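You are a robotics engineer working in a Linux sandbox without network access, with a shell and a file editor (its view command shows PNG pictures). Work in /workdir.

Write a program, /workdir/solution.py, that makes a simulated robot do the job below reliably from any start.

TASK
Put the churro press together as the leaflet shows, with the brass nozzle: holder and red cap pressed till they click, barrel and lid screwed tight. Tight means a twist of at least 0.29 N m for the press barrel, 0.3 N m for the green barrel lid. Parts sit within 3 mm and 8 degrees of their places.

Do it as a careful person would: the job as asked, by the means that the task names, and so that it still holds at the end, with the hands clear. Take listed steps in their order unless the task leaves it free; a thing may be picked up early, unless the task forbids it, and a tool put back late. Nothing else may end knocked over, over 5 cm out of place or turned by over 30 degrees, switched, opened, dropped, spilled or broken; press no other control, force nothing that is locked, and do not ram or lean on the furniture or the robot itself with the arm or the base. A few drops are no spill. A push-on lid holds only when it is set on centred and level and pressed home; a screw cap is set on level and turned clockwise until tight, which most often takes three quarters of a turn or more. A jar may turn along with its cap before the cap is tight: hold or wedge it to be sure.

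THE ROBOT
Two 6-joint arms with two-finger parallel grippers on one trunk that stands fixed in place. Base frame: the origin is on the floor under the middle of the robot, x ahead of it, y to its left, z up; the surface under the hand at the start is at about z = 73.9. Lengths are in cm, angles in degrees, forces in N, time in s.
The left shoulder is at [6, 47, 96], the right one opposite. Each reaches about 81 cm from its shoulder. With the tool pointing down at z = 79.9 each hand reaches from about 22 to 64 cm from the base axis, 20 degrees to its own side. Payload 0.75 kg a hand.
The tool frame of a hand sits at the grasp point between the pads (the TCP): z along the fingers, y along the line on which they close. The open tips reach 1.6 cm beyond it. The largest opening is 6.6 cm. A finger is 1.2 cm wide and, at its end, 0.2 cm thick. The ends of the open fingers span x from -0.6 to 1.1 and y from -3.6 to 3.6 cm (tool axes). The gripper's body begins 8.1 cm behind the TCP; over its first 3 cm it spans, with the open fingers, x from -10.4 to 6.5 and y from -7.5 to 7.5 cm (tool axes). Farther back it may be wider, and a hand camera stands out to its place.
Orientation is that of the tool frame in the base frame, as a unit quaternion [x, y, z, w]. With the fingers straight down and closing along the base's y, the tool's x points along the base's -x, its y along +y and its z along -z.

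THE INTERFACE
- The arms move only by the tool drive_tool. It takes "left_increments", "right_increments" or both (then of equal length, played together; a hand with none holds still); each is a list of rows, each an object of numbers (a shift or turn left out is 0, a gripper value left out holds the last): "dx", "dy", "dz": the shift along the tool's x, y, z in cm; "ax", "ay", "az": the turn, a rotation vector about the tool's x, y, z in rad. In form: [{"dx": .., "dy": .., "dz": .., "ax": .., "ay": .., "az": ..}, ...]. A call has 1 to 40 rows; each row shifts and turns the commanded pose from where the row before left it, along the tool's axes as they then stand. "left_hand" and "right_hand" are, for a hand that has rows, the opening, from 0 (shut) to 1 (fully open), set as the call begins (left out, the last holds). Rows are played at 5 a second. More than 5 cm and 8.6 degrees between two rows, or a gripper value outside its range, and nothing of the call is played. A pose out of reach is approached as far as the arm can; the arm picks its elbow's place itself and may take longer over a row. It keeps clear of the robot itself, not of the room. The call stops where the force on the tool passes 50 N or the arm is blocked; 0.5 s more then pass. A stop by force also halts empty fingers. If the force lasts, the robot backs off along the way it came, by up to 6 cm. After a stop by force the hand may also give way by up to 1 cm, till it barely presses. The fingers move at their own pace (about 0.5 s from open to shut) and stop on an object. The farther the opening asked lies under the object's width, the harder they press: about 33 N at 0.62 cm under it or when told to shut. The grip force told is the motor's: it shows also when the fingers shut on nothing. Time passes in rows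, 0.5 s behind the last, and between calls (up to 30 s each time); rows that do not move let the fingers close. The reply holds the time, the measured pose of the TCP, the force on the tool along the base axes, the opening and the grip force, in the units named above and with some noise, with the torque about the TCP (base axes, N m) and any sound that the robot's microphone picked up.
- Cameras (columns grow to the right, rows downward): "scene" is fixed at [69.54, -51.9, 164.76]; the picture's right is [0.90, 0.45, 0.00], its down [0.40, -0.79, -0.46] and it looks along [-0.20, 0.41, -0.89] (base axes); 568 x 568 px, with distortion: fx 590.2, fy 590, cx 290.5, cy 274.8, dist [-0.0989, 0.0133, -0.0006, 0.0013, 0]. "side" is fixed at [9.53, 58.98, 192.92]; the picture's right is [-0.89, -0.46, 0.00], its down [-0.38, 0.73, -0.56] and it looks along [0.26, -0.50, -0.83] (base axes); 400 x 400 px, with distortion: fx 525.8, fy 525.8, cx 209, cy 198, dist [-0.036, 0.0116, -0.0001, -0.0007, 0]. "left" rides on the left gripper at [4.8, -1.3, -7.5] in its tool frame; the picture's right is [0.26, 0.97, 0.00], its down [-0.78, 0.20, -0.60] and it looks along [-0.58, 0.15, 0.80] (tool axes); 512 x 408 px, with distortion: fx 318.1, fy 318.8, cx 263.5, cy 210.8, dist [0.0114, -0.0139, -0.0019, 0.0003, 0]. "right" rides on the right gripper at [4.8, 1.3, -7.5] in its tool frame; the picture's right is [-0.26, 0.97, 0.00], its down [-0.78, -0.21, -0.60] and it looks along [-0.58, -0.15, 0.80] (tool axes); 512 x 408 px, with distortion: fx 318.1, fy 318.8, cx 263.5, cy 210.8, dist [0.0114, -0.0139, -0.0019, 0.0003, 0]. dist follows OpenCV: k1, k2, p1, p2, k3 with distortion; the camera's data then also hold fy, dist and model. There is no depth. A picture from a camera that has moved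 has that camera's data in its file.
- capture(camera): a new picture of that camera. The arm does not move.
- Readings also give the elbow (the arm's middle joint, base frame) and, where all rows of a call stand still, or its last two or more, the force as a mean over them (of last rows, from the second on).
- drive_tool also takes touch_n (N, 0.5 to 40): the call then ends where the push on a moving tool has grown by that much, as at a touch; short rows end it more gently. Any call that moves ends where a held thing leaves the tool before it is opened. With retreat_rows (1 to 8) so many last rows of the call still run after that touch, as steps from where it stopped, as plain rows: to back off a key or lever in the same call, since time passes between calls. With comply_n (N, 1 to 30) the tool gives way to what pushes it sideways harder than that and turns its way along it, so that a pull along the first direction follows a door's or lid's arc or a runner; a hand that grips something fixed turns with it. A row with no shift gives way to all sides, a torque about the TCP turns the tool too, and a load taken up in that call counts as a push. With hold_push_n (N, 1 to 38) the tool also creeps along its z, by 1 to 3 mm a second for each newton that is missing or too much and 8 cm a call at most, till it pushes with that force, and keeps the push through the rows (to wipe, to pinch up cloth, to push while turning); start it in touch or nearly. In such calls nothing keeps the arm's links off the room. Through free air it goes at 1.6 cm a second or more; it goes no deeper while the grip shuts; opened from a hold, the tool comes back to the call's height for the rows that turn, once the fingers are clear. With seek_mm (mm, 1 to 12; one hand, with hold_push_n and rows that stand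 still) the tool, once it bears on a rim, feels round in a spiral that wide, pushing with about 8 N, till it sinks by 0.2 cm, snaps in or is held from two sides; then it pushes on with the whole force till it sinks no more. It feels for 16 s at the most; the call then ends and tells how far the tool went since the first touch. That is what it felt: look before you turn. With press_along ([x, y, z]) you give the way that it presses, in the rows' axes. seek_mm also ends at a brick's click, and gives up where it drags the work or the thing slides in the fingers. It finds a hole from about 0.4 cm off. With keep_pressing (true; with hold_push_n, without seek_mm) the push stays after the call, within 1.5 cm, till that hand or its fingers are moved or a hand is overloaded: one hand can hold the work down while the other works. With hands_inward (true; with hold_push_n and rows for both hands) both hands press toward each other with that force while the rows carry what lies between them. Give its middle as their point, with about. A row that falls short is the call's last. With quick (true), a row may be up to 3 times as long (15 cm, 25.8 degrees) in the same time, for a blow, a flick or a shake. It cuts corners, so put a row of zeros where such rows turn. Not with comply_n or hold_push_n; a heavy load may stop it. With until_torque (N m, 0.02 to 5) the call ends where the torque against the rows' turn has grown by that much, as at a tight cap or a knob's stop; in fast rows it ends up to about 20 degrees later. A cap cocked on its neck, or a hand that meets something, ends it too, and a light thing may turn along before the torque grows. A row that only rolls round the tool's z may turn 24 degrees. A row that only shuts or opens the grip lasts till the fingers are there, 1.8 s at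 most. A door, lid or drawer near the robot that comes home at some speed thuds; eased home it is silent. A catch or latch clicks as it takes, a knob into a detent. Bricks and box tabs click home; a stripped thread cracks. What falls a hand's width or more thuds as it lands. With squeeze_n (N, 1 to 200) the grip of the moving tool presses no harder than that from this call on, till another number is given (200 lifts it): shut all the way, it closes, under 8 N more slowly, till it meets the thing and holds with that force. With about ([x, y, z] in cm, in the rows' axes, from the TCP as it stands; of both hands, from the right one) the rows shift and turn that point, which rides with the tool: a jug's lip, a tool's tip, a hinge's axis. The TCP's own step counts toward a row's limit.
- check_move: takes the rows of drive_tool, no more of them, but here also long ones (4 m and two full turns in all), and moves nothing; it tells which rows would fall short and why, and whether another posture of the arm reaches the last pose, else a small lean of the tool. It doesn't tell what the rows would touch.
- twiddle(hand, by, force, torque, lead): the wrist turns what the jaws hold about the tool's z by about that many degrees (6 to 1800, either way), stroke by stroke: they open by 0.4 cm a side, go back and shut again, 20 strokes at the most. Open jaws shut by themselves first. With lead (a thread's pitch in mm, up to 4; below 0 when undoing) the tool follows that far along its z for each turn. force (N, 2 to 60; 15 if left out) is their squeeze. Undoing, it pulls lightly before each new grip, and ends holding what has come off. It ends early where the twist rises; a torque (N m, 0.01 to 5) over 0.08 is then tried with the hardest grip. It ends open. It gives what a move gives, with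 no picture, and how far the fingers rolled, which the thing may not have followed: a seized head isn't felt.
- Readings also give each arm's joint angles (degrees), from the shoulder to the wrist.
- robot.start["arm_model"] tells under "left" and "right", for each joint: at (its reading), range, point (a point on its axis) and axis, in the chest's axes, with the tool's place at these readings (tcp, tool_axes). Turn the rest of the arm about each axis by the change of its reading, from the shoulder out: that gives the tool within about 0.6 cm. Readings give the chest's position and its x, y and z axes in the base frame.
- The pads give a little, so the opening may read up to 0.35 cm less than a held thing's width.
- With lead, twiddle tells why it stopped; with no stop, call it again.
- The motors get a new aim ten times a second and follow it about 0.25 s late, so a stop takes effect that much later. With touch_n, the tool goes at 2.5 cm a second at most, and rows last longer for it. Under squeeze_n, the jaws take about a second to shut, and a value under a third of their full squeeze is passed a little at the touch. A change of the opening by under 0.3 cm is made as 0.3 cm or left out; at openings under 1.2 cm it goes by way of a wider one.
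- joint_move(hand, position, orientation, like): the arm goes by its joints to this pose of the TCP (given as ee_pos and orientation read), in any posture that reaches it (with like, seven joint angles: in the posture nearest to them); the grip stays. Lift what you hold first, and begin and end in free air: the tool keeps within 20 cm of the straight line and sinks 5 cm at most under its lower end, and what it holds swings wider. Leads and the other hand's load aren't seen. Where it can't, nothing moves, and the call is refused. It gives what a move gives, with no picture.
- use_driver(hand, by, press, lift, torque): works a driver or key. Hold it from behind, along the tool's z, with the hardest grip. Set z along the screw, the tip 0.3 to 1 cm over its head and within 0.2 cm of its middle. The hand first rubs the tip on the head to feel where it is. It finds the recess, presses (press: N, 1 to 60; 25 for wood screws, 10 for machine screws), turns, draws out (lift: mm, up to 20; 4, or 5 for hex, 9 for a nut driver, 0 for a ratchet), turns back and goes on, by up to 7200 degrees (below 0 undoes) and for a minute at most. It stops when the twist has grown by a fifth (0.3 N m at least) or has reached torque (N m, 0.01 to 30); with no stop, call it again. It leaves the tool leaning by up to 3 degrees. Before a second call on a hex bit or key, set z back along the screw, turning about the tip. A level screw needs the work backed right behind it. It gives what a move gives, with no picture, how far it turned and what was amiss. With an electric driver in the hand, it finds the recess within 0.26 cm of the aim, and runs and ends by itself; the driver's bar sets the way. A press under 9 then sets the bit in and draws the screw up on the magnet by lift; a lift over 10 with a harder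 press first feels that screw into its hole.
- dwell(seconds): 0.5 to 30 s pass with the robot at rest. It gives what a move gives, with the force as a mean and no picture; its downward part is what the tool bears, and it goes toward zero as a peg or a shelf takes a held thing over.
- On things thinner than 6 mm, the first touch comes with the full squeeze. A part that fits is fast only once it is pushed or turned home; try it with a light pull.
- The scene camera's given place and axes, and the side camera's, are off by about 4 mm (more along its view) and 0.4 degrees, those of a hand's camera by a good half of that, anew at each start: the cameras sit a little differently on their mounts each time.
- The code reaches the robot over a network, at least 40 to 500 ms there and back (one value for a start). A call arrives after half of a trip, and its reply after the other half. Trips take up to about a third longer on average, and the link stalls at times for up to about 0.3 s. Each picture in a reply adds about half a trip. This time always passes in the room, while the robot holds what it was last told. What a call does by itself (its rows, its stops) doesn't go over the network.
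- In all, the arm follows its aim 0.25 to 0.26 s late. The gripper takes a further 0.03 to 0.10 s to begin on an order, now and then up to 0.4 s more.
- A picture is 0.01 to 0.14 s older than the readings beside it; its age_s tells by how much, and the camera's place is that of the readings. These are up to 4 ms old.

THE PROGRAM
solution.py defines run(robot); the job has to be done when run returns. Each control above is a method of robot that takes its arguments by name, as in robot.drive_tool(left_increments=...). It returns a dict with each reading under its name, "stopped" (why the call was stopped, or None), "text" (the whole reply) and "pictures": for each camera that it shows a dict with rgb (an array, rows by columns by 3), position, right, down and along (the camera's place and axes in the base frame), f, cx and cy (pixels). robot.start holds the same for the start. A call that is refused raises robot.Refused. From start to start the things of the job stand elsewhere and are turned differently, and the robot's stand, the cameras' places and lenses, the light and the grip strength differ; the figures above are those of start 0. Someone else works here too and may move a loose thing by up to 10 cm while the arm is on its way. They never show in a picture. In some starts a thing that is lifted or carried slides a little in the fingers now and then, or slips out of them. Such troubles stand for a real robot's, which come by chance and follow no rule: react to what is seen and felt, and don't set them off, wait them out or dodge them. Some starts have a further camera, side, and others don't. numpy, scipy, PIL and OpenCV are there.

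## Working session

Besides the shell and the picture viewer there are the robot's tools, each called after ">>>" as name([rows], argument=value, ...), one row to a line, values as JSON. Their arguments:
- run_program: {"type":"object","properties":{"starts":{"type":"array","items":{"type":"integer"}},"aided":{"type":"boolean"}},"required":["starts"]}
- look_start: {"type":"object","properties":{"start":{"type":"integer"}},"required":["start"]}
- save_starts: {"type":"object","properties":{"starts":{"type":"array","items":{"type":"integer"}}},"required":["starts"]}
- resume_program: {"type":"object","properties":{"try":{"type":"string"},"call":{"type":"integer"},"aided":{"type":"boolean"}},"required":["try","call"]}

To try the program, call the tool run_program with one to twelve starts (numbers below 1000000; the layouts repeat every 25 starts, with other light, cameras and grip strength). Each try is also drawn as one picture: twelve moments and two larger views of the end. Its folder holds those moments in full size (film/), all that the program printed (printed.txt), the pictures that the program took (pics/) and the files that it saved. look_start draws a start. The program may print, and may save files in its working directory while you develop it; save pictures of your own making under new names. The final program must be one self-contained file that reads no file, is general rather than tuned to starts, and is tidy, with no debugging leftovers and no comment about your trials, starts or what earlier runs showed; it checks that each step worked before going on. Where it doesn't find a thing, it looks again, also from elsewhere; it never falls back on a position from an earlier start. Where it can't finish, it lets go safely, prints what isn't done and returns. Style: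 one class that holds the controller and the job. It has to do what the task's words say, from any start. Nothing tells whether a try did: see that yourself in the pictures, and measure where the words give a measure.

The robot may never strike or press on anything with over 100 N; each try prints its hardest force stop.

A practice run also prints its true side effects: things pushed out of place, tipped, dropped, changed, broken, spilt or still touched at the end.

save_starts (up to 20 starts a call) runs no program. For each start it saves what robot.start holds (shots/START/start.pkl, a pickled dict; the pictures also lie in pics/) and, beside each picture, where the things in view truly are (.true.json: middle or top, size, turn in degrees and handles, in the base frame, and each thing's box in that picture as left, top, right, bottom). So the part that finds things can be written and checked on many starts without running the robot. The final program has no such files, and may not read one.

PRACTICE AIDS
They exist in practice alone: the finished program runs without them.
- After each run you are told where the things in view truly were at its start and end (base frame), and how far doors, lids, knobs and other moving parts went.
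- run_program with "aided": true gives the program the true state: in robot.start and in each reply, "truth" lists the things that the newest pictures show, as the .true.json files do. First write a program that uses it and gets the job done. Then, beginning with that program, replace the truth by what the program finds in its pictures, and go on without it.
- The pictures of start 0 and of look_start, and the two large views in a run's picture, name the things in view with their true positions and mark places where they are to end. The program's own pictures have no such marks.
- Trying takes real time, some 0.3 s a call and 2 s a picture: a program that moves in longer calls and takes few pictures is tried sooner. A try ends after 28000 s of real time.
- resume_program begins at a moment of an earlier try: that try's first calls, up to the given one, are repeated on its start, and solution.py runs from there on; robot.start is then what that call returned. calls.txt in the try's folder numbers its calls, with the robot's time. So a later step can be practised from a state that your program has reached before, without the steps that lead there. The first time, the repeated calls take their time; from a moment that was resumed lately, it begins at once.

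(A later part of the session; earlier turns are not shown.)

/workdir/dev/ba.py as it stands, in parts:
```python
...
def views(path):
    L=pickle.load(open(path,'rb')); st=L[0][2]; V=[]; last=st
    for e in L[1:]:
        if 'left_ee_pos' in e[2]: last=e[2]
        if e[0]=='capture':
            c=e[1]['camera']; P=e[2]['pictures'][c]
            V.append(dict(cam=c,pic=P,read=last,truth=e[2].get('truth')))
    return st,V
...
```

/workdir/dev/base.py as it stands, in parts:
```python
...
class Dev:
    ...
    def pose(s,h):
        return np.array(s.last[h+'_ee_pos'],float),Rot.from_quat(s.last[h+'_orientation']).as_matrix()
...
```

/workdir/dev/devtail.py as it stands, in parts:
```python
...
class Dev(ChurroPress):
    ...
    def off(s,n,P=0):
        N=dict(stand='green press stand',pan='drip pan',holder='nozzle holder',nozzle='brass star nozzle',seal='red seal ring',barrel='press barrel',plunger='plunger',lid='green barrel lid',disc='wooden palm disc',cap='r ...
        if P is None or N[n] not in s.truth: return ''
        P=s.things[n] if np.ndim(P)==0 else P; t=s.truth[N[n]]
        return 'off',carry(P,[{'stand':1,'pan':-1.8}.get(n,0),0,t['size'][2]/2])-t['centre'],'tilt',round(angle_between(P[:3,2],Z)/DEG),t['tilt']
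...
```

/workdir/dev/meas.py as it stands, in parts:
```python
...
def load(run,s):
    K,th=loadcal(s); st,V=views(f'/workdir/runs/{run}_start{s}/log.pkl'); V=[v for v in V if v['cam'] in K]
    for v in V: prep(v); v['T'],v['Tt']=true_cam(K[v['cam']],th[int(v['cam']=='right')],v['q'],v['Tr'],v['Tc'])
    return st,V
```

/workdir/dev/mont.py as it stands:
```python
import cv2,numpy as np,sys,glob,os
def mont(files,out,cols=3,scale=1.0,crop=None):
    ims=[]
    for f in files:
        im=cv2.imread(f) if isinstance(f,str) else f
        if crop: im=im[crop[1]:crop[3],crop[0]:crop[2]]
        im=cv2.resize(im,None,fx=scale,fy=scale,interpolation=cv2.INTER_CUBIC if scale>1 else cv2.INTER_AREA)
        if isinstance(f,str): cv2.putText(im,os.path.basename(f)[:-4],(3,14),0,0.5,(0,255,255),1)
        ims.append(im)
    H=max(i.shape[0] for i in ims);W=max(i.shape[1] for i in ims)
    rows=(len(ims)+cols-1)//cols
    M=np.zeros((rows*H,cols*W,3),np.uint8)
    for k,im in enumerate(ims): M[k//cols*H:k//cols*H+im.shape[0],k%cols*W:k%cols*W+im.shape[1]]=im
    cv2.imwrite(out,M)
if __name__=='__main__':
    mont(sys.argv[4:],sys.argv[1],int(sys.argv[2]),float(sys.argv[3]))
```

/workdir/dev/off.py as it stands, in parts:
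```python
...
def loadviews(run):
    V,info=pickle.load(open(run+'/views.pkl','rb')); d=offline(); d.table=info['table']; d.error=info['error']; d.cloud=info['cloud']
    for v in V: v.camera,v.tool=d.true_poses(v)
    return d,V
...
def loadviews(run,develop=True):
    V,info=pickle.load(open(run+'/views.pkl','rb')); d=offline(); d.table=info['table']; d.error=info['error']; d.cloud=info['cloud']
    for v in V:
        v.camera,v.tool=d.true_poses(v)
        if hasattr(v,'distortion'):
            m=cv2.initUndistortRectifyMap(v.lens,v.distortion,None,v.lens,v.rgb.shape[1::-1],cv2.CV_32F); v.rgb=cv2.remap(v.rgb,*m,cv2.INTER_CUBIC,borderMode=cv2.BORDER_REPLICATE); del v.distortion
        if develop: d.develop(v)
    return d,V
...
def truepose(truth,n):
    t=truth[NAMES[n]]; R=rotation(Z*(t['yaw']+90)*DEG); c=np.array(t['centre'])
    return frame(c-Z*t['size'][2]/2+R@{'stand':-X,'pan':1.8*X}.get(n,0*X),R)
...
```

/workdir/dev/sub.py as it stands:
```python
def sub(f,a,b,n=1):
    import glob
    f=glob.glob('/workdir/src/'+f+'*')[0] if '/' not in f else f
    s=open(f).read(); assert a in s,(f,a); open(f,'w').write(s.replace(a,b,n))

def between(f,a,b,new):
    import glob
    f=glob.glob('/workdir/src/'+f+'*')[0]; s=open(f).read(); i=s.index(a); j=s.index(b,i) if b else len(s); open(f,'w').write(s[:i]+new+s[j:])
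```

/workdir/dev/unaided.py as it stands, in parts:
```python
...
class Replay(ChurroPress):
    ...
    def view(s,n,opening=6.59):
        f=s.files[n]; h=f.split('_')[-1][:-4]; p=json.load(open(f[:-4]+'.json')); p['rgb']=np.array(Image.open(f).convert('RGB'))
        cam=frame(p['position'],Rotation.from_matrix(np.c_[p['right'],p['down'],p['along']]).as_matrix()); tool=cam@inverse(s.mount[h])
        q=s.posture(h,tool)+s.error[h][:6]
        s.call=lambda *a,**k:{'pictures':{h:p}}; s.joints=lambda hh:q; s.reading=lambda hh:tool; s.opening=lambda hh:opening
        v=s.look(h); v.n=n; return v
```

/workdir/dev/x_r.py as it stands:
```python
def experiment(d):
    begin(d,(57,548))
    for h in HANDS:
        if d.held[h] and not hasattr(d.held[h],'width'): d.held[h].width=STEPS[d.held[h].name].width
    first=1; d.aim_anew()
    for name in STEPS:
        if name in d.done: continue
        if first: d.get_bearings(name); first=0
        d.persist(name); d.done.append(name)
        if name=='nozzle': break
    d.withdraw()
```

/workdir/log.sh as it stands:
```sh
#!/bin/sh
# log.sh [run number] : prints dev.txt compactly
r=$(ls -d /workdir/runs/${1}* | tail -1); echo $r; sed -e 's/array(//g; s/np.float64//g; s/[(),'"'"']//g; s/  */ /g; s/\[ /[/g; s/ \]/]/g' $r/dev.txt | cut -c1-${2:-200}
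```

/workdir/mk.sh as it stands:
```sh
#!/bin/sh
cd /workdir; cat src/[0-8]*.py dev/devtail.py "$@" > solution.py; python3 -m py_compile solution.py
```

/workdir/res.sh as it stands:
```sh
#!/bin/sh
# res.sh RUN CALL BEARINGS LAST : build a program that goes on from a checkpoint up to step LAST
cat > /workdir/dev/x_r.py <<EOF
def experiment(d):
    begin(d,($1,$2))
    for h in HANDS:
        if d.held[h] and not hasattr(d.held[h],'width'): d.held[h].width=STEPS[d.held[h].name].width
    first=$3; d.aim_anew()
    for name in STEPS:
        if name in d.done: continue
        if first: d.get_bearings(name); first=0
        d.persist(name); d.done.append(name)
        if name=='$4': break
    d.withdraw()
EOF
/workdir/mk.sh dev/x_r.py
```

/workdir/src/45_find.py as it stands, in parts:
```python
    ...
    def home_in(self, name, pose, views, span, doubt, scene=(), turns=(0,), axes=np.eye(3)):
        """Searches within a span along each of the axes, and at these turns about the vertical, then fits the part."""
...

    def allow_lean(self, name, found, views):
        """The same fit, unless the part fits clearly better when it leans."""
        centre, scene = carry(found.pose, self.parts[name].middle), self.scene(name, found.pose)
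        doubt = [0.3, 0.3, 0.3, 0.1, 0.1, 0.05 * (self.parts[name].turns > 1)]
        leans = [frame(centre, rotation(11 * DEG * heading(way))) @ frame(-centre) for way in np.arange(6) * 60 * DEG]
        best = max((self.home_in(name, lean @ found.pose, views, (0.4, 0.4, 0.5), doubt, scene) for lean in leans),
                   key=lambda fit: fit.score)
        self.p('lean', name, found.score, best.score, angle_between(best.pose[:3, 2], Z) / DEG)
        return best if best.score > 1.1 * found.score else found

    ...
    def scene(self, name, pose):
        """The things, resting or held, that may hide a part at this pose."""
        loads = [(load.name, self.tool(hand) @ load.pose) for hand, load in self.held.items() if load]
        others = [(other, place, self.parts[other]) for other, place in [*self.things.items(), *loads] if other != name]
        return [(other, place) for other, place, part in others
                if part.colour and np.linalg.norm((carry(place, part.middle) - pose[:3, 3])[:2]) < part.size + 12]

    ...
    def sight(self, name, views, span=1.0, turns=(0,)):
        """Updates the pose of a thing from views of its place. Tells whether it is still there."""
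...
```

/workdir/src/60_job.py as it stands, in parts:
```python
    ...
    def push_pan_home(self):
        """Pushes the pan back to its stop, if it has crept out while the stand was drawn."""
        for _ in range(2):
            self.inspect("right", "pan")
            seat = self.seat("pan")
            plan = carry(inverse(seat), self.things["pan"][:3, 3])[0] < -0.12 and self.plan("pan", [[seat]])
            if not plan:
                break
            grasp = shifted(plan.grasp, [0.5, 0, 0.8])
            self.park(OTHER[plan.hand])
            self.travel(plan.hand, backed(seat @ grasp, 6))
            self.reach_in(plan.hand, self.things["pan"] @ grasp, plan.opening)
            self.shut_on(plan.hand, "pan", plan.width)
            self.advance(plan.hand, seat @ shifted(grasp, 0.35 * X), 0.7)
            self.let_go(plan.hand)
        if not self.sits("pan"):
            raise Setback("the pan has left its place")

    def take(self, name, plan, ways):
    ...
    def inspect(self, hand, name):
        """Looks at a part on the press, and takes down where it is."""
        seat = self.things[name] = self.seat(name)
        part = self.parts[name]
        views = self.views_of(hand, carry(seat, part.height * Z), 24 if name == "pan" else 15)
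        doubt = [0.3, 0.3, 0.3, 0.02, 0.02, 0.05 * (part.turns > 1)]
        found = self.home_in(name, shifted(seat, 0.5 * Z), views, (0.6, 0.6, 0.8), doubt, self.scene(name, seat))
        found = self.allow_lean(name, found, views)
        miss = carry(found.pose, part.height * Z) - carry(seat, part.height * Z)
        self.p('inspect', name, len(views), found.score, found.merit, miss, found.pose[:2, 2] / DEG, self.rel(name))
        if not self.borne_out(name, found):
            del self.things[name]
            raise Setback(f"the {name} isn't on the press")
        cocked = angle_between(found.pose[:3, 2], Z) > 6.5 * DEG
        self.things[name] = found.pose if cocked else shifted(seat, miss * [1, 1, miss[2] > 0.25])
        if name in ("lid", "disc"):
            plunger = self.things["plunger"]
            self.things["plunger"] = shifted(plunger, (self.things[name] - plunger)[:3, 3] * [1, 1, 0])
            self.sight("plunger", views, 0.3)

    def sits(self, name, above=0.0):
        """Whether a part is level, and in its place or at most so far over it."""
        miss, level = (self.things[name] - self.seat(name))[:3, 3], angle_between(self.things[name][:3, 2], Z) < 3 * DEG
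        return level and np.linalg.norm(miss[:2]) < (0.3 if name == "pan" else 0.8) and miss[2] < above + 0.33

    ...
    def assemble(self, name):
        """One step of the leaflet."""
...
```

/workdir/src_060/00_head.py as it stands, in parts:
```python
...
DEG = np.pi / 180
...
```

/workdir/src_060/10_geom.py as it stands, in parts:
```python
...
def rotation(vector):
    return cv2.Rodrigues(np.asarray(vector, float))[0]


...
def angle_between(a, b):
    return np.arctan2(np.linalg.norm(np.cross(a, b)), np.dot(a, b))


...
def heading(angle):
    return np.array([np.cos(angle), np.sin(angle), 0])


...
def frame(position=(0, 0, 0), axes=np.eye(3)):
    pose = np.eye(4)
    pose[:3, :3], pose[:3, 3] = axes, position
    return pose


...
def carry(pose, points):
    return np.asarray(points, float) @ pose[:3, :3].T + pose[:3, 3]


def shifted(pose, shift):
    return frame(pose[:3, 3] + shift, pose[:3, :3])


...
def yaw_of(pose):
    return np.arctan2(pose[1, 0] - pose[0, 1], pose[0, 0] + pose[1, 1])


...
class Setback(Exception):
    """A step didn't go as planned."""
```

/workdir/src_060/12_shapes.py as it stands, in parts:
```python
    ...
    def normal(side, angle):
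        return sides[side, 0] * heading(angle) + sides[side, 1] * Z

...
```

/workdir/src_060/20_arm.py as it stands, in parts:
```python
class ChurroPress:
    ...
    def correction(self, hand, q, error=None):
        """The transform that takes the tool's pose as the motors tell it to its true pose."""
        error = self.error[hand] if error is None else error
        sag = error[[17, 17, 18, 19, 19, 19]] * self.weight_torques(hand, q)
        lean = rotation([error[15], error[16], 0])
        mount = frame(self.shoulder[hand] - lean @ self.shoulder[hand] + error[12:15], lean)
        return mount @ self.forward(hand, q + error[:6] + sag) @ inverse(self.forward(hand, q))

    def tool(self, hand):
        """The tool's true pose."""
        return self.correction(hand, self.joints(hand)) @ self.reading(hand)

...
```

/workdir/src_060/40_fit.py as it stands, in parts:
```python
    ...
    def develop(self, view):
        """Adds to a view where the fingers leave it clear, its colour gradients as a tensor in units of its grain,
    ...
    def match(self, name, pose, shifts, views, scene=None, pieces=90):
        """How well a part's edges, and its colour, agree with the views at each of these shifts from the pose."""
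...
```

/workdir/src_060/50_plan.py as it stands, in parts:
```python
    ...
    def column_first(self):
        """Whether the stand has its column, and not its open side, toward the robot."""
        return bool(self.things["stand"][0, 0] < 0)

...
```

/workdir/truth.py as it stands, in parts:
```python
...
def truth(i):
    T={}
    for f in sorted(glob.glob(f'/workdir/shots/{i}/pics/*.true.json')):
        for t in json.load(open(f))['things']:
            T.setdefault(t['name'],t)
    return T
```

```bash
cd /workdir && cat > /tmp/t.py <<'EOF'
exec(open('/workdir/dev/unaided.py').read())
import re,os
rng=np.random.default_rng(0)
def test(d,V,P,label):
    out=[]
    for k in range(3):
        d.things={'stand':frame(P[:3,3]+rng.normal(0,0.07,3),rotation(Z*yaw_of(P)))}
        seat=d.things['pan']=d.seat('pan')
        f=d.home_in('pan',shifted(seat,0.5*Z),V,(0.6,0.6,0.8),[0.3,0.3,0.3,0.02,0.02,0.05],d.scene('pan',seat))
        g=d.allow_lean('pan',f,V)
        m=carry(g.pose,2.77*Z)-carry(seat,2.77*Z)
        out.append('%.1f/%.2f/%.2f'%(angle_between(g.pose[:3,2],Z)/DEG,m[2],g.score))
    print(label,*out,flush=True)
d=Replay('060_start208'); d.verbose=0
for stand_views,pan_views,c,yaw in (((139,142,144),(193,195,197),(30.2,2.0),86),((220,222,224),(235,237,240),(30.2,-3.2),84),((499,501,503),(513,515,517),(30.2,-3.2),84)):
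    R=rotation(Z*(yaw+90)*DEG); d.things={'stand':frame(np.array([*c,d.table])-R@X,R)}
    V=[d.view(n) for n in pan_views]
    d.sight('stand',V,1.5,np.arange(-9,10,3)*DEG); d.sight('stand',V)
    test(d,V,d.things['stand'],'060_208 true 4')
for run in sorted(glob.glob('/workdir/runs/0[456]*_start*')):
    if not os.path.exists(run+'/views.pkl'): continue
    L=[l for l in open(run+'/dev.txt') if 'inspect pan' in l]
    if not L: continue
    d,VV=loadviews(run,False); d.verbose=0
    for l in L[:2]:
        n=int(re.match(r'\[(\d+)',l)[1]); V=[v for v in VV if v.n<=n][-3:]
        for v in V: d.develop(v)
        t=V[-1].truth; d.things={'stand':truepose(t,'stand')}; d.things['stand'][2,3]=d.table
        d.sight('stand',V,1.5); d.sight('stand',V)
        test(d,V,d.things['stand'],f"{run[14:]} {n} {V[0].hand} rev{int(d.column_first())} true {t['drip pan']['tilt']}")
EOF
timeout 560 python3 /tmp/t.py
```

```text
060_208 true 4 4.5/0.46/0.64 4.3/0.50/0.64 5.0/0.54/0.64
060_208 true 4 3.5/0.10/0.60 4.0/0.31/0.60 4.3/0.27/0.61
060_208 true 4 3.3/0.60/0.60 3.5/0.57/0.62 3.5/0.64/0.60
040_start55 151 left rev0 true 0 0.9/0.12/0.62 0.8/0.14/0.63 0.8/0.11/0.63
040_start60 172 left rev0 true 0 0.4/0.21/0.56 0.4/0.13/0.55 0.3/0.25/0.58
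040_start61 189 left rev0 true 0 0.1/0.01/0.67 0.2/0.12/0.67 0.1/0.10/0.68
040_start62 174 left rev0 true 0 0.3/0.11/0.66 0.3/0.19/0.65 0.4/0.01/0.64
040_start64 143 left rev0 true 0 0.6/0.12/0.70 0.6/0.06/0.69 0.5/0.06/0.69
040_start64 204 right rev0 true 0 0.4/-0.08/0.69 0.5/-0.01/0.69 0.6/0.04/0.69
040_start65 150 left rev1 true 0 1.5/0.10/0.64 1.6/-0.01/0.64 1.5/-0.10/0.64
040_start67 160 left rev0 true 7 4.7/0.96/0.59 5.4/0.67/0.61 8.3/1.03/0.65
040_start67 221 right rev0 true 7 7.2/0.86/0.65 7.3/0.85/0.65 7.2/0.87/0.65
040_start70 146 left rev0 true 0 0.1/0.15/0.66 0.1/0.08/0.66 0.1/-0.01/0.65
040_start72 152 left rev0 true 0 0.6/0.00/0.64 0.2/0.11/0.65 0.4/0.14/0.65
045_start60 177 left rev0 true 0 2.1/0.22/0.55 1.8/0.15/0.53 2.0/0.17/0.55
045_start67 143 left rev0 true 0 0.7/0.06/0.64 0.3/0.09/0.66 0.9/0.14/0.65
046_start78 213 left rev1 true 0 1.7/0.19/0.71 1.7/-0.02/0.71 1.7/0.12/0.71
046_start80 172 left rev0 true 0 0.4/0.24/0.62 0.4/0.22/0.62 0.4/0.17/0.62
046_start81 143 left rev0 true 0 1.5/-0.11/0.62 0.7/0.21/0.62 0.4/0.02/0.61
046_start94 142 left rev0 true 0 1.3/0.19/0.58 1.4/0.33/0.58 1.3/0.24/0.58
046_start98 210 left rev0 true 0 1.0/0.10/0.61 0.8/0.13/0.61 0.7/0.14/0.62
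050_start94 209 right rev0 true 0 0.5/0.16/0.66 0.5/0.09/0.67 0.5/0.11/0.67
050_start94 230 right rev0 true 0 0.3/0.15/0.65 0.2/0.05/0.66 0.3/0.09/0.65
054_start116 267 left rev0 true 0 1.5/0.15/0.56 1.1/0.28/0.57 1.0/0.19/0.57
054_start116 309 right rev0 true 0 1.5/0.24/0.59 1.2/0.30/0.59 1.2/0.20/0.58
054_start117 133 left rev0 true 0 0.8/0.15/0.62 0.8/0.19/0.63 0.6/0.03/0.63
054_start117 175 right rev0 true 0 0.5/0.26/0.64 0.8/0.23/0.63 0.1/0.04/0.65
054_start118 157 left rev1 true 0 1.1/-0.02/0.67 1.1/0.01/0.67 1.1/0.00/0.66
054_start118 198 right rev1 true 0 2.5/-0.02/0.55 2.5/0.01/0.55 2.5/0.07/0.55
054_start121 144 left rev0 true 4 4.1/0.58/0.71 4.2/0.60/0.70 4.1/0.61/0.70
054_start121 204 left rev0 true 4 3.8/0.61/0.68 4.0/0.57/0.69 4.0/0.66/0.69
054_start124 146 left rev0 true 0 0.5/0.09/0.60 0.7/0.24/0.60 0.2/0.17/0.61
054_start124 195 right rev0 true 0 0.3/0.19/0.61 0.3/0.06/0.61 0.4/0.13/0.61
056_start101 138 left rev0 true 0 0.7/0.02/0.65 0.7/0.05/0.65 0.7/0.06/0.65
056_start101 198 right rev0 true 0 0.6/0.12/0.60 0.9/0.18/0.60 0.7/0.06/0.60
056_start102 146 left rev0 true 0 0.4/0.15/0.64 0.4/0.10/0.65 0.4/0.10/0.64
056_start102 197 right rev0 true 0 0.2/0.06/0.65 0.2/0.11/0.65 0.4/0.05/0.64
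056_start104 204 left rev0 true 0 0.3/0.14/0.65 0.2/0.03/0.64 0.2/0.10/0.65
056_start104 244 right rev0 true 0 0.3/0.11/0.67 0.3/0.10/0.67 0.4/0.20/0.67
056_start105 146 left rev0 true 0 0.5/0.18/0.63 0.5/0.15/0.63 0.8/0.06/0.63
056_start105 188 right rev0 true 0 0.4/-0.06/0.62 0.6/0.07/0.63 0.8/0.06/0.63
056_start106 147 left rev0 true 0 0.5/0.12/0.67 0.4/0.17/0.67 0.5/0.05/0.67
056_start106 192 right rev0 true 0 0.4/0.16/0.62 0.5/0.08/0.62 0.5/0.16/0.62
057_start107 247 left rev0 true 0 0.2/-0.02/0.64 0.4/0.05/0.64 0.6/0.04/0.63
057_start107 296 right rev0 true 0 0.3/0.09/0.61 0.3/0.05/0.61 0.3/0.20/0.61
057_start111 296 left rev0 true 0 0.9/0.05/0.62 0.5/0.12/0.65 0.9/0.34/0.65
057_start111 341 right rev0 true 0 1.1/0.16/0.61 0.4/0.13/0.60 0.6/0.05/0.60
057_start112 211 left rev0 true 0 1.6/0.21/0.57 2.5/0.03/0.56 1.2/0.23/0.56
057_start112 254 right rev0 true 0 2.1/0.01/0.64 1.7/-0.08/0.62 2.2/-0.05/0.63
057_start123 221 left rev0 true 0 0.6/0.14/0.58 0.6/0.32/0.58 0.5/0.28/0.58
057_start123 267 right rev0 true 0 0.6/0.02/0.64 0.5/0.14/0.63 0.5/0.09/0.65
062_start208 172 left rev1 true 0 0.7/-0.06/0.62 0.8/-0.24/0.61 0.6/-0.26/0.62
062_start208 213 right rev1 true 0 2.2/0.22/0.62 1.4/-0.06/0.60 2.2/-0.08/0.63
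```

```bash
cd /workdir && python3 - <<'EOF'
s=open('/tmp/t.py').read()
a=s.index('def test'); b=s.index("d=Replay")
s=s[:a]+'''def test(d,V,P,label):
    out=[]
    d.things={'stand':frame(P[:3,3]+rng.normal(0,0.07,3),rotation(Z*yaw_of(P)))}
    seat=d.things['pan']=d.seat('pan')
    for piv,ax in (((0,0,0),0*X),((-5,0,0),-Y),((0,4.5,0),-X),((0,-4.5,0),X)):
        piv=np.array(piv,float); G=seat@frame(piv,rotation(ax*4.3*DEG))@frame(-piv)
        f=d.home_in('pan',G,V,(0.5,0.2,0),[0.3,0.15,0.07,0.003,0.003,0.02],d.scene('pan',seat))
        out.append(f.score)
    print(label,np.array(out),'%.3f'%(max(out[1:])/out[0]),flush=True)
'''+s[b:]
open('/tmp/t2.py','w').write(s)
EOF
timeout 560 python3 /tmp/t2.py | awk '{print}' | sort -k1,1 | awk '$NF>0.9 || /true [1-9]/'
```

```text
040_start55 151 left rev0 true 0 [0.61 0.59 0.61 0.59] 0.995
040_start60 172 left rev0 true 0 [0.56 0.54 0.55 0.54] 0.984
040_start61 189 left rev0 true 0 [0.67 0.64 0.63 0.59] 0.946
040_start62 174 left rev0 true 0 [0.65 0.61 0.63 0.61] 0.968
040_start64 143 left rev0 true 0 [0.69 0.62 0.65 0.63] 0.935
040_start64 204 right rev0 true 0 [0.69 0.62 0.59 0.64] 0.923
040_start65 150 left rev1 true 0 [0.61 0.58 0.53 0.57] 0.954
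040_start67 160 left rev0 true 7 [0.52 0.58 0.54 0.52] 1.110
040_start67 221 right rev0 true 7 [0.5  0.52 0.46 0.48] 1.025
040_start70 146 left rev0 true 0 [0.66 0.6  0.61 0.61] 0.930
040_start72 152 left rev0 true 0 [0.65 0.59 0.62 0.59] 0.952
045_start60 177 left rev0 true 0 [0.54 0.5  0.54 0.53] 0.984
045_start67 143 left rev0 true 0 [0.65 0.61 0.58 0.59] 0.937
046_start78 213 left rev1 true 0 [0.71 0.67 0.62 0.64] 0.951
046_start80 172 left rev0 true 0 [0.62 0.6  0.6  0.58] 0.979
046_start81 143 left rev0 true 0 [0.62 0.6  0.58 0.57] 0.978
046_start94 142 left rev0 true 0 [0.57 0.56 0.53 0.55] 0.976
046_start98 210 left rev0 true 0 [0.61 0.57 0.56 0.56] 0.940
050_start94 209 right rev0 true 0 [0.67 0.62 0.58 0.62] 0.928
050_start94 230 right rev0 true 0 [0.64 0.58 0.57 0.6 ] 0.935
054_start116 267 left rev0 true 0 [0.57 0.56 0.54 0.53] 0.986
054_start116 309 right rev0 true 0 [0.58 0.56 0.53 0.56] 0.970
054_start117 133 left rev0 true 0 [0.62 0.57 0.58 0.58] 0.923
054_start117 175 right rev0 true 0 [0.65 0.62 0.57 0.59] 0.960
054_start118 157 left rev1 true 0 [0.66 0.63 0.59 0.59] 0.949
054_start118 198 right rev1 true 0 [0.53 0.52 0.48 0.44] 0.984
054_start121 144 left rev0 true 4 [0.61 0.7  0.59 0.57] 1.155
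054_start121 204 left rev0 true 4 [0.61 0.69 0.62 0.59] 1.138
054_start124 146 left rev0 true 0 [0.6  0.58 0.56 0.57] 0.968
054_start124 195 right rev0 true 0 [0.6  0.57 0.55 0.58] 0.966
056_start101 138 left rev0 true 0 [0.65 0.6  0.61 0.6 ] 0.926
056_start101 198 right rev0 true 0 [0.59 0.57 0.53 0.58] 0.983
056_start102 146 left rev0 true 0 [0.64 0.6  0.61 0.6 ] 0.952
056_start102 197 right rev0 true 0 [0.65 0.59 0.56 0.61] 0.932
056_start104 204 left rev0 true 0 [0.65 0.6  0.6  0.61] 0.951
056_start104 244 right rev0 true 0 [0.67 0.6  0.59 0.62] 0.920
056_start105 146 left rev0 true 0 [0.64 0.59 0.6  0.58] 0.945
056_start105 188 right rev0 true 0 [0.62 0.59 0.57 0.59] 0.965
056_start106 147 left rev0 true 0 [0.67 0.62 0.61 0.62] 0.927
056_start106 192 right rev0 true 0 [0.62 0.58 0.54 0.58] 0.946
057_start107 247 left rev0 true 0 [0.64 0.57 0.59 0.58] 0.927
057_start107 296 right rev0 true 0 [0.6  0.56 0.52 0.57] 0.941
057_start111 296 left rev0 true 0 [0.64 0.61 0.58 0.6 ] 0.944
057_start111 341 right rev0 true 0 [0.6  0.57 0.53 0.6 ] 0.994
057_start112 211 left rev0 true 0 [0.55 0.55 0.54 0.53] 0.991
057_start112 254 right rev0 true 0 [0.61 0.59 0.6  0.62] 1.021
057_start123 221 left rev0 true 0 [0.56 0.53 0.55 0.52] 0.969
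057_start123 267 right rev0 true 0 [0.65 0.61 0.58 0.61] 0.938
060_208 true 4 [0.54 0.6  0.56 0.54] 1.110
060_208 true 4 [0.54 0.65 0.51 0.51] 1.208
060_208 true 4 [0.57 0.59 0.55 0.55] 1.044
062_start208 172 left rev1 true 0 [0.62 0.58 0.52 0.55] 0.941
062_start208 213 right rev1 true 0 [0.6  0.58 0.58 0.57] 0.969
```

```bash
cd /workdir && cat > /tmp/e.py <<'EOF'
exec(open('/workdir/dev/sub.py').read())
sub('45','''    def allow_lean(self, name, found, views):
        """The same fit, unless the part fits clearly better when it leans."""''','''    def allow_lean(self, name, found, views, angle):
        """The same fit, unless the part fits clearly better when it leans by about this angle."""''')
sub('45','''rotation(11 * DEG * heading(way))) @ frame(-centre) for way in np.arange(6) * 60 * DEG]''','''rotation(angle * heading(way * DEG))) @ frame(-centre) for way in range(30, 360, 60)]''')
sub('60','''        """Looks at a part on the press, and takes down where it is."""
        seat = self.things[name] = self.seat(name)
        part = self.parts[name]
''','''        """Looks at a part on the press, and takes down where it is. If it is caught on one side, it leans."""
        seat = self.things[name] = self.seat(name)
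        part, lean = self.parts[name], (5 if name == "pan" else 11) * DEG
''')
sub('60','self.allow_lean(name, found, views)','self.allow_lean(name, found, views, lean)')
sub('60','Z) > 6.5 * DEG','Z) > 0.6 * lean')
EOF
python3 /tmp/e.py && sed -i "s/allow_lean('pan',f,V)/allow_lean('pan',f,V,5*DEG)/" /tmp/t.py && timeout 570 python3 /tmp/t.py | grep -E "true [1-9]| [2-9]\.[0-9]/"
```

```text
060_208 true 4 4.5/0.46/0.64 4.3/0.50/0.64 5.1/0.55/0.64
060_208 true 4 3.5/0.10/0.60 4.0/0.31/0.60 4.3/0.27/0.61
060_208 true 4 3.3/0.60/0.60 3.5/0.57/0.62 3.5/0.64/0.60
040_start67 160 left rev0 true 7 4.7/0.96/0.59 5.4/0.67/0.61 8.3/1.03/0.65
040_start67 221 right rev0 true 7 7.2/0.86/0.65 7.2/0.87/0.65 7.2/0.89/0.65
045_start60 177 left rev0 true 0 2.1/0.22/0.55 1.8/0.15/0.53 2.0/0.17/0.55
054_start118 198 right rev1 true 0 2.5/-0.02/0.55 2.5/0.01/0.55 2.5/0.07/0.55
054_start121 144 left rev0 true 4 4.1/0.58/0.71 4.2/0.60/0.70 4.1/0.61/0.70
054_start121 204 left rev0 true 4 3.8/0.61/0.68 4.0/0.57/0.69 4.0/0.66/0.69
057_start112 211 left rev0 true 0 1.6/0.21/0.57 2.5/0.03/0.56 1.2/0.23/0.56
057_start112 254 right rev0 true 0 2.1/0.01/0.64 1.7/-0.08/0.62 2.2/-0.05/0.63
062_start208 213 right rev1 true 0 2.2/0.22/0.62 1.4/-0.06/0.60 2.2/-0.08/0.63
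```

```bash
cd /workdir && cat > /tmp/e.py <<'EOF'
exec(open('/workdir/dev/sub.py').read())
sub('60','''        if not self.sits("pan"):
            raise Setback("the pan has left its place")
''','''        self.assemble("pan")
''')
sub('60','''"""Pushes the pan back to its stop, if it has crept out while the stand was drawn."""''','''"""Pushes the pan back to its stop if it has crept out while the stand was drawn, or else fits it anew."""''')
EOF
python3 /tmp/e.py; ls runs/062_start208/*.pkl; ./res.sh 62 172 0 holder
```

```text
runs/062_start208/ck_126.pkl
runs/062_start208/ck_172.pkl
runs/062_start208/ck_213.pkl
runs/062_start208/raw.pkl
runs/062_start208/views.pkl
```

>>> resume_program(try="060_start208", call=170, aided=true)

```text
start 208: the program ran to its end; ended at 479 s after 112 calls; force stops 0; side effects: none; picture: runs/063_start208/film.png
truly, at the start (base frame, cm): green press stand middle [47.8, 3.8, 79.0], turned 73.0 degrees; drip pan middle [59.1, 34.1, 76.7], turned -96.0 degrees; brass star nozzle middle [61.6, 25.1, 77.7], turned 113.0 degrees; red seal ring middle [50.1, 30.0, 75.7], turned -96.0 degrees; plunger middle [59.2, -21.9, 82.1], turned -95.0 degrees; wooden palm disc middle [54.3, -30.1, 76.1], turned -131.0 degrees; nozzle holder middle [49.0, -12.0, 77.0], turned -95.0 degrees; press barrel middle [60.9, -13.7, 78.2], turned -143.0 degrees; green barrel lid middle [49.8, -20.9, 76.3], turned -104.0 degrees; red end cap middle [40.1, -21.8, 75.5], turned 115.0 degrees; plunger tray middle [53.7, -21.9, 75.3], turned -95.0 degrees; plain steel nozzle middle [53.0, 21.4, 77.8], turned -96.0 degrees
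truly, at the end (base frame, cm): green press stand middle [29.9, -2.7, 79.0], turned 86.0 degrees; drip pan middle [33.7, -2.9, 77.7], turned 86.0 degrees; brass star nozzle middle [61.6, 25.1, 77.7], turned 113.0 degrees; red seal ring middle [50.1, 30.0, 75.7], turned -96.0 degrees; plunger middle [59.2, -21.9, 82.1], turned -95.0 degrees; wooden palm disc middle [54.3, -30.1, 76.1], turned -131.0 degrees; nozzle holder middle [30.9, -2.7, 83.2], turned -96.0 degrees; press barrel middle [60.2, -12.8, 78.2], turned 127.0 degrees; green barrel lid middle [49.8, -20.9, 76.3], turned -104.0 degrees; red end cap middle [40.1, -21.8, 75.5], turned 115.0 degrees; plain steel nozzle middle [53.0, 21.4, 77.8], turned -96.0 degrees; plunger tray middle [53.7, -21.9, 75.3], turned -95.0 degrees; nozzle tray middle [56.7, 27.6, 77.0], turned -96.0 degrees
```

```bash
cd /workdir && ./log.sh 063_start208 170 | grep -v "drag" | head -50
```

```text
/workdir/runs/063_start208
[176 315s] sight stand 0.57 0.37 0.67 [0.66 0.44 -0.01] off [0.49 0.26 -0.02] tilt 1 0
[184 325s] width left 3.97 [31.07 1.72] [31.6 -2.5] [0. 0. -1.]
[196 336s] sight stand 0.59 0.34 0.66 [-0.16 -0.26 -0.01] off [0.46 0.22 -0.03] tilt 0 0
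[203 353s] sight stand 0.61 0.56 0.75 [-0.01 -0.09 0.01] off [0.46 0.12 -0.02] tilt 0 0
[210 369s] sight stand 0.6 0.56 0.84 [-0.02 0.02 -0.] off [0.43 0.14 -0.02] tilt 0 0
[217 384s] lean pan 0.6 0.63 2.18
[217 384s] inspect pan 3 0.6 0.59 [0.1 -0.06 -0.04] [0.83 -1.47] true [-1.11 0.03 1.65] 0.0 0
[217 384s] CHECKPOINT holder
[221 392s] place holder 0.69 179
[221 392s] place stand 0.55 43
[221 392s] place right_tray 0.9 56
[221 392s] place barrel 0.62 314
[221 392s] place lid 0.0 0
[221 392s] place cap 0.0 0
[221 392s] place plunger 0.69 165
[223 394s] place stand 0.62 707
[224 394s] sight holder 0.68 0.44 0.65 [-0.1 -0.05 -0.02] off [0.36 -0.01 -0.06] tilt 0 0
[224 394s] sight right_tray 0.89 0.32 0.46 [-0.15 -0.05 0.07] off [0.3 -0.1 -0.04] tilt 0 0
[224 394s] TAKE holder right 10.0 6.6 0.86
[231 404s] width 4.73 33.1 [0.01 0.09 0.05]
[233 406s] load holder 0.64 0.64 [-0.12 -0.02 0.] [-0.13 0.32 -0.54] off [0.39 -0.01 -0.11] tilt 1 0
[235 411s] place stand 0.6 662
[236 411s] load holder 0.61 0.6 [0.01 0.03 0.02] [0.14 -0.05 -0.02] off [0.43 0.21 -0.1] tilt 0 0
[236 411s] lineup 0.64 308 [-0.1 -0.04]
[246 421s] lower -0.13 believed [0.11 -0.07 7.65] [-0.05 0.34] [-3.9 -6.8 -0.7] true [-0. 0.03 7.75] -181.0 0
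[257 439s] lean holder 0.65 0.66 3.41
[257 439s] inspect holder 3 0.65 0.64 [-0.22 -0.07 0.73] [-3.04 -0.67] true [0.1 0.04 7.75] -182.0 2
[260 445s] place stand 0.55 613
[272 457s] >> drive_tool {} [heard: snap]
[272 457s] push right 28 [-0.08 -0.02 0.1] [1.7 4. 23.2] [0. 0.17 -0.01]
[281 472s] lean holder 0.7 0.7 1.78
[281 472s] inspect holder 3 0.7 0.68 [-0.07 -0.02 -0.15] [-1.42 -0.15] true [0. -0.07 6.85] -182.0 0
```

```bash
cd /workdir && ./res.sh 62 213 0 holder
```

```text
(no output)
```

>>> resume_program(try="060_start208", call=209, aided=true)

```text
start 208: the program ran to its end; ended at 1508 s after 563 calls; force stops 1, the hardest at 50 N; side effects: none; picture: runs/064_start208/film.png
truly, at the start (base frame, cm): green press stand middle [47.8, 3.8, 79.0], turned 73.0 degrees; drip pan middle [59.1, 34.1, 76.7], turned -96.0 degrees; brass star nozzle middle [61.6, 25.1, 77.7], turned 113.0 degrees; red seal ring middle [50.1, 30.0, 75.7], turned -96.0 degrees; plunger middle [59.2, -21.9, 82.1], turned -95.0 degrees; wooden palm disc middle [54.3, -30.1, 76.1], turned -131.0 degrees; nozzle holder middle [49.0, -12.0, 77.0], turned -95.0 degrees; press barrel middle [60.9, -13.7, 78.2], turned -143.0 degrees; green barrel lid middle [49.8, -20.9, 76.3], turned -104.0 degrees; red end cap middle [40.1, -21.8, 75.5], turned 115.0 degrees; plunger tray middle [53.7, -21.9, 75.3], turned -95.0 degrees; plain steel nozzle middle [53.0, 21.4, 77.8], turned -96.0 degrees
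truly, at the end (base frame, cm): green press stand middle [30.2, -2.8, 79.0], turned 86.0 degrees; drip pan middle [33.9, -3.0, 77.7], turned 85.0 degrees; brass star nozzle middle [61.6, 25.1, 77.7], turned 113.0 degrees; red seal ring middle [50.1, 30.0, 75.7], turned -96.0 degrees; plunger middle [59.2, -21.9, 82.1], turned -95.0 degrees; wooden palm disc middle [54.3, -30.1, 76.1], turned -131.0 degrees; nozzle holder middle [31.2, -2.9, 84.1], turned -73.0 degrees; press barrel middle [60.2, -12.8, 78.2], turned 127.0 degrees; green barrel lid middle [49.8, -20.9, 76.3], turned -104.0 degrees; red end cap middle [40.1, -21.8, 75.5], turned 115.0 degrees; plunger tray middle [53.7, -21.9, 75.3], turned -95.0 degrees; plain steel nozzle middle [53.0, 21.4, 77.8], turned -96.0 degrees; nozzle tray middle [56.7, 27.6, 77.0], turned -96.0 degrees
Setback with the holder: the holder doesn't click.
Setback with the holder: the holder doesn't click.
Setback with the holder: the holder doesn't click.
Setback with the holder: the holder doesn't click.
Setback with the holder: the holder doesn't click.
Setback with the holder: the holder doesn't click.
Traceback (most recent call last):
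  File "solution.py", line 1745, in run
    try: experiment(d)
         ~~~~~~~~~~^^^
  File "solution.py", line 1759, in experiment
    d.persist(name); d.done.append(name)
    ~~~~~~~~~^^^^^^
  File "solution.py", line 1658, in persist
    raise Setback(f"the {name} failed {TRIES} times")
<run_path>.Setback: the holder failed 6 times
```

```bash
cd /workdir && ./log.sh 064_start208 170 | grep -v "drag" | head -60
```

```text
/workdir/runs/064_start208
[221 396s] sight stand 0.61 0.56 0.75 [0.04 0.06 0.03] off [0.48 0.14 -0.04] tilt 0 0
[228 411s] sight stand 0.58 0.51 0.85 [-0.01 0.02 -0.02] off [0.48 0.17 -0.05] tilt 0 0
[235 427s] lean pan 0.63 0.64 4.88
[235 427s] inspect pan 3 0.63 0.58 [0.25 0.03 0.3] [3.53 -1.96] true [-1.1 -0.07 1.95] 1.0 4
[237 431s] place stand 0.65 855
[237 431s] place right_tray 0.0 0
[239 433s] place stand 0.6 752
[240 433s] sight pan 0.69 0.45 0.7 [0.01 -0.15 0.32] off [0.52 -0. 0.15] tilt 4 4
[240 433s] TAKE pan right 0.0 3.9 3.51
[249 446s] width 2.13 33.1 [-0.1 0.05 0.11]
[251 447s] load pan 0.52 0.55 [-0.15 0.03 -0.07] [0.22 -2. 0.09] off [0.44 -0.05 0.14] tilt 6 4
[252 447s] place stand 0.6 726
[253 447s] load pan 0.54 0.56 [-0.01 -0.02 -0.02] [0.24 -0.13 0.12] off [0.44 0.06 0.15] tilt 6 4
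[264 458s] pan -0.45 0.25 6 believed [-1.72 -0.41 2.46] [0.02 6.17] true [-1.79 -0.32 2.25] -1.0 5
[266 459s] pan 0.45 0.25 6 believed [-1.73 0.11 2.33] [0.28 6.4] true [-1.73 0.28 2.25] -1.0 5
[268 461s] pan 0.45 0.1 0 believed [-1.58 0.16 2.] [0.1 0.34] true [-1.62 0.09 1.85] -1.0 2
[270 462s] pan 0 -0.15 0 believed [-1.75 -0. 1.87] [-0.13 0.11] true [-1.81 -0.02 1.75] -1.0 1
[284 490s] lean pan 0.59 0.62 2.14
[284 490s] inspect pan 3 0.59 0.56 [0.06 0.01 -0.07] [0.82 1.02] true [-1.01 0.03 1.65] -1.0 0
[284 490s] CHECKPOINT holder
[288 497s] place holder 0.74 182
[288 497s] place stand 0.53 54
[288 497s] place right_tray 0.87 58
[288 497s] place barrel 0.59 313
[288 497s] place lid 0.0 0
[288 497s] place cap 0.0 0
[288 497s] place plunger 0.7 167
[290 499s] place stand 0.61 734
[291 499s] sight holder 0.67 0.44 0.64 [-0.07 -0.04 -0.03] off [0.39 0. -0.07] tilt 0 0
[291 499s] sight right_tray 0.88 0.32 0.45 [-0.13 -0.05 0.06] off [0.32 -0.1 -0.04] tilt 0 0
[291 499s] TAKE holder right 10.0 6.6 0.86
[297 509s] width 4.73 33.2 [-0.06 -0.07 -0.1]
[299 510s] load holder 0.61 0.62 [0.06 0.03 0.01] [-0.1 0.87 0.16] off [0.38 0.01 -0.09] tilt 1 1
[301 516s] place stand 0.58 697
[302 516s] load holder 0.59 0.62 [0.01 -0.04 0.05] [0.04 -0.15 0.03] off [0.45 0.17 -0.14] tilt 0 0
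[302 516s] lineup 0.6 287 [-0.06 -0.08]
[311 524s] lower -0.12 believed [0.11 0.11 7.65] [-0.11 -0.18] [-1.6 -1.6 2.] true [-0.01 0.13 7.75] -181.0 0
[322 542s] lean holder 0.56 0.57 1.08
[322 542s] inspect holder 3 0.56 0.53 [-0.06 -0.03 0.75] [-0.88 0.26] true [-0. 0.03 7.75] -159.0 0
[325 548s] place stand 0.53 665
[341 564s] push right 44 [-0.08 -0.01 -0.83] [-3.4 -6.9 45.] [-0.2 0. -0.07]
[344 568s] SETBACK the holder doesnt click
[344 568s] CHECKPOINT 
[385 655s] find stand [0.54 0.63] off [0.47 0.05 -0.05] tilt 0 0
[385 655s] find left_tray [0.53 0.64] off [0.54 0.01 -0.08] tilt 1 0
[385 655s] find right_tray [0.74 0.72] off [0.45 -0.04 -0.11] tilt 0 0
[385 655s] find barrel [0.18 0.26] [0.52 0.53] off [0.48 -0. 0.02] tilt 90 90
[385 655s] find lid [0.68 0.59] off [0.37 0.02 0.14] tilt 0 0
[385 655s] find disc [0.78 0.64] off [0.48 -0.04 0.07] tilt 0 0
[385 655s] find seal [0.76 0.73] off [0.64 0.08 0.] tilt 0 0
[385 655s] find cap [0.53 0.74] [0.36 0.44] off [0.36 0.03 -0.09] tilt 0 0
[385 655s] find plunger [0.53 0.57] [0.35 0.34] off [0.41 0.01 0.22] tilt 0 0
[385 655s] find steel_nozzle [0.66 0.53] off [0.62 0.07 -0.02] tilt 0 0
[385 655s] find nozzle [0.44 0.42] [0.14 0.18] off [0.62 0.04 0.02] tilt 6 5
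[391 696s] sight stand 0.57 0.5 0.56 [0.04 0.05 0.01] off [0.5 0.09 -0.03] tilt 0 0
[398 712s] sight stand 0.54 0.49 0.63 [-0. 0.02 -0.] off [0.49 0.14 -0.04] tilt 0 0
[405 728s] lean holder 0.54 0.55 1.58
[405 728s] inspect holder 3 0.54 0.52 [-0.06 0.05 0.73] [-1.73 0.37] true [-0. 0.03 7.75] -159.0 0
[405 728s] CHECKPOINT holder
```

```bash
cd /workdir && cat dev/vw.py; cat > /tmp/t3.py <<'EOF'
exec(open('/workdir/dev/off.py').read())
d,V=loadviews('/workdir/runs/064_start208',False)
for v in V:
    if 285<v.n<400: t=v.truth['nozzle holder']; print(v.n,v.hand,t['centre'],t['yaw'],t['tilt'], yaw_of(v.tool@frame(axes=np.diag([-1.,1,-1])))/DEG)
R,_=pickle.load(open('/workdir/runs/064_start208/raw.pkl','rb'))
for r in R:
    if 300<r['n']<319:
        P=d.correction(r['hand'],r['q'])@r['read']; print(r['n'],r['by'][-3:],P[:3,3],P[:3,2],P[:3,1],r['F'])
EOF
python3 /tmp/t3.py; python3 dev/vw.py 064_start208 302 311 318 320 322
```

```text
import sys,pickle,glob,cv2,numpy as np
from types import SimpleNamespace
run=sorted(glob.glob('/workdir/runs/'+sys.argv[1]+'*'))[-1]; V=pickle.load(open(run+'/views.pkl','rb'))[0]; ims=[]
for n in sys.argv[2:]:
    v=min(V,key=lambda v:abs(v.n-int(n))); im=np.clip(255*(v.rgb[...,::-1]/255.)**.65,0,255).astype(np.uint8).copy(); cv2.putText(im,str(v.n),(5,20),0,.7,(0,255,255),2); ims.append(im)
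c=min(3,len(ims)); ims+=[0*ims[0]]*(-len(ims)%c)
cv2.imwrite('/workdir/pics/a.png',np.vstack([np.hstack(ims[i:i+c]) for i in range(0,len(ims),c)]))
288 right [49.0, -12.0, 77.0] -95.0 0 55.447498015370265
290 left [49.0, -12.0, 77.0] -95.0 0 -64.77848924832219
291 right [49.0, -12.0, 77.0] -95.0 0 55.69788385620127
299 right [48.9, -12.2, 79.2] -95.0 1 55.564603654067234
301 left [31.2, -3.1, 87.3] -96.0 0 -64.77848924832219
302 right [31.2, -3.1, 87.3] -96.0 0 54.86433458081637
311 right [31.1, -3.0, 84.1] -95.0 0 55.20891891956107
318 right [31.1, -2.9, 84.1] -73.0 0 -9.820864794123331
320 right [31.1, -2.9, 84.1] -73.0 0 59.9142548903439
322 right [31.1, -2.9, 84.1] -73.0 0 130.34220790954848
325 left [31.1, -2.9, 84.1] -73.0 0 -64.77848924832219
349 left [31.1, -2.9, 84.1] -73.0 0 9.863155622230062
351 left [31.1, -2.9, 84.1] -73.0 0 64.88667527100036
353 left [31.1, -2.9, 84.1] -73.0 0 -55.23312396190819
355 left [31.1, -2.9, 84.1] -73.0 0 0.141299258859075
357 left [31.1, -2.9, 84.1] -73.0 0 -89.8176135960033
359 left [31.1, -2.9, 84.1] -73.0 0 -45.05445783016636
361 left [31.1, -2.9, 84.1] -73.0 0 -4.972369311903279
363 left [31.1, -2.9, 84.1] -73.0 0 40.038528059828195
365 left [31.1, -2.9, 84.1] -73.0 0 -104.93762466454233
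368 right [31.1, -2.9, 84.1] -73.0 0 -9.658535997890189
370 right [31.1, -2.9, 84.1] -73.0 0 -64.93227822411862
372 right [31.1, -2.9, 84.1] -73.0 0 54.80329776507585
374 right [31.1, -2.9, 84.1] -73.0 0 0.16383952266367885
376 right [31.1, -2.9, 84.1] -73.0 0 90.0598593770402
378 right [31.1, -2.9, 84.1] -73.0 0 44.98756641975473
380 right [31.1, -2.9, 84.1] -73.0 0 4.7240432473050475
382 right [31.1, -2.9, 84.1] -73.0 0 -39.951084928720526
384 right [31.1, -2.9, 84.1] -73.0 0 104.96576615305204
387 right [31.1, -2.9, 84.1] -73.0 0 -10.147629469465253
389 right [31.1, -2.9, 84.1] -73.0 0 60.14379995825643
391 right [31.1, -2.9, 84.1] -73.0 0 129.77326236707225
394 left [31.1, -2.9, 84.1] -73.0 0 -132.8938884553783
396 left [31.1, -2.9, 84.1] -73.0 0 -62.96361308183452
398 left [31.1, -2.9, 84.1] -73.0 0 7.09523952068014
303 ['move', 'move', 'follow'] [31.71 -2.71 87.48] [ 0.1   0.15 -0.98] [-0.82  0.57  0.  ] [-0.5  -0.4   3.   -0.14  0.   -0.05]
304 ['move', 'move', 'follow'] [31.68 -2.73 87.35] [ 0.1   0.15 -0.98] [-0.82  0.57  0.  ] [ 3.    4.6  -5.7   0.13  0.03 -0.04]
305 ['move', 'move', 'follow'] [31.66 -2.74 87.48] [ 0.1   0.15 -0.98] [-0.82  0.57  0.  ] [ 3.    3.9  -5.4   0.12 -0.02 -0.1 ]
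306 ['move', 'move', 'follow'] [31.6  -2.63 87.59] [ 0.11  0.15 -0.98] [-0.82  0.57 -0.  ] [ 5.5   8.5  -3.7  -0.11  0.09  0.02]
307 ['move', 'move', 'follow'] [31.66 -2.62 87.21] [ 0.11  0.15 -0.98] [-0.82  0.57 -0.  ] [ 0.4   0.9   1.9  -0.15  0.07  0.09]
308 ['move', 'move', 'follow'] [31.6  -2.68 86.9 ] [ 0.11  0.15 -0.98] [-0.82  0.57 -0.  ] [-0.4   0.3   2.2  -0.15  0.08  0.08]
309 ['move', 'move', 'follow'] [31.65 -2.6  86.5 ] [ 0.11  0.15 -0.98] [-0.82  0.57 -0.  ] [ 0.4   0.2   2.4  -0.12  0.07  0.07]
310 ['move', 'move', 'follow'] [31.59 -2.65 86.17] [ 0.11  0.15 -0.98] [-0.82  0.57 -0.  ] [-1.6  -1.6   2.    0.02 -0.04 -0.05]
312 ['put_in', 'let_go', 'strive'] [31.64 -2.69 86.22] [ 0.1   0.15 -0.98] [-0.82  0.57 -0.  ] [-1.3  -4.1  -2.5   0.16 -0.04  0.07]
313 ['put_in', 'let_go', 'grip'] [31.7  -2.6  86.29] [ 0.11  0.15 -0.98] [-0.82  0.57 -0.  ] [ 3.1   5.1  -2.1  -0.08  0.01  0.12]
314 ['move', 'move', 'follow'] [31.32 -2.79 88.46] [ 0.11  0.15 -0.98] [-0.82  0.57  0.  ] [ 0.4   1.7  -4.    0.07 -0.06 -0.07]
315 ['put_in', 'let_go', 'grip'] [31.33 -2.78 88.46] [ 0.11  0.15 -0.98] [-0.82  0.57  0.  ] [ 1.    1.2  -5.    0.09 -0.09 -0.06]
316 ['move', 'move', 'follow'] [30.86 -3.59 92.66] [ 0.11  0.15 -0.98] [-0.82  0.57 -0.  ] [-0.1  -0.3  -4.4   0.07 -0.1  -0.04]
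317 ['view_from', 'travel', 'follow'] [31.07 -2.05 91.22] [ 0. -0. -1.] [ 0.17  0.99 -0.  ] [ -5.1  -11.4   -1.1    0.07  -0.04   0.09]
```

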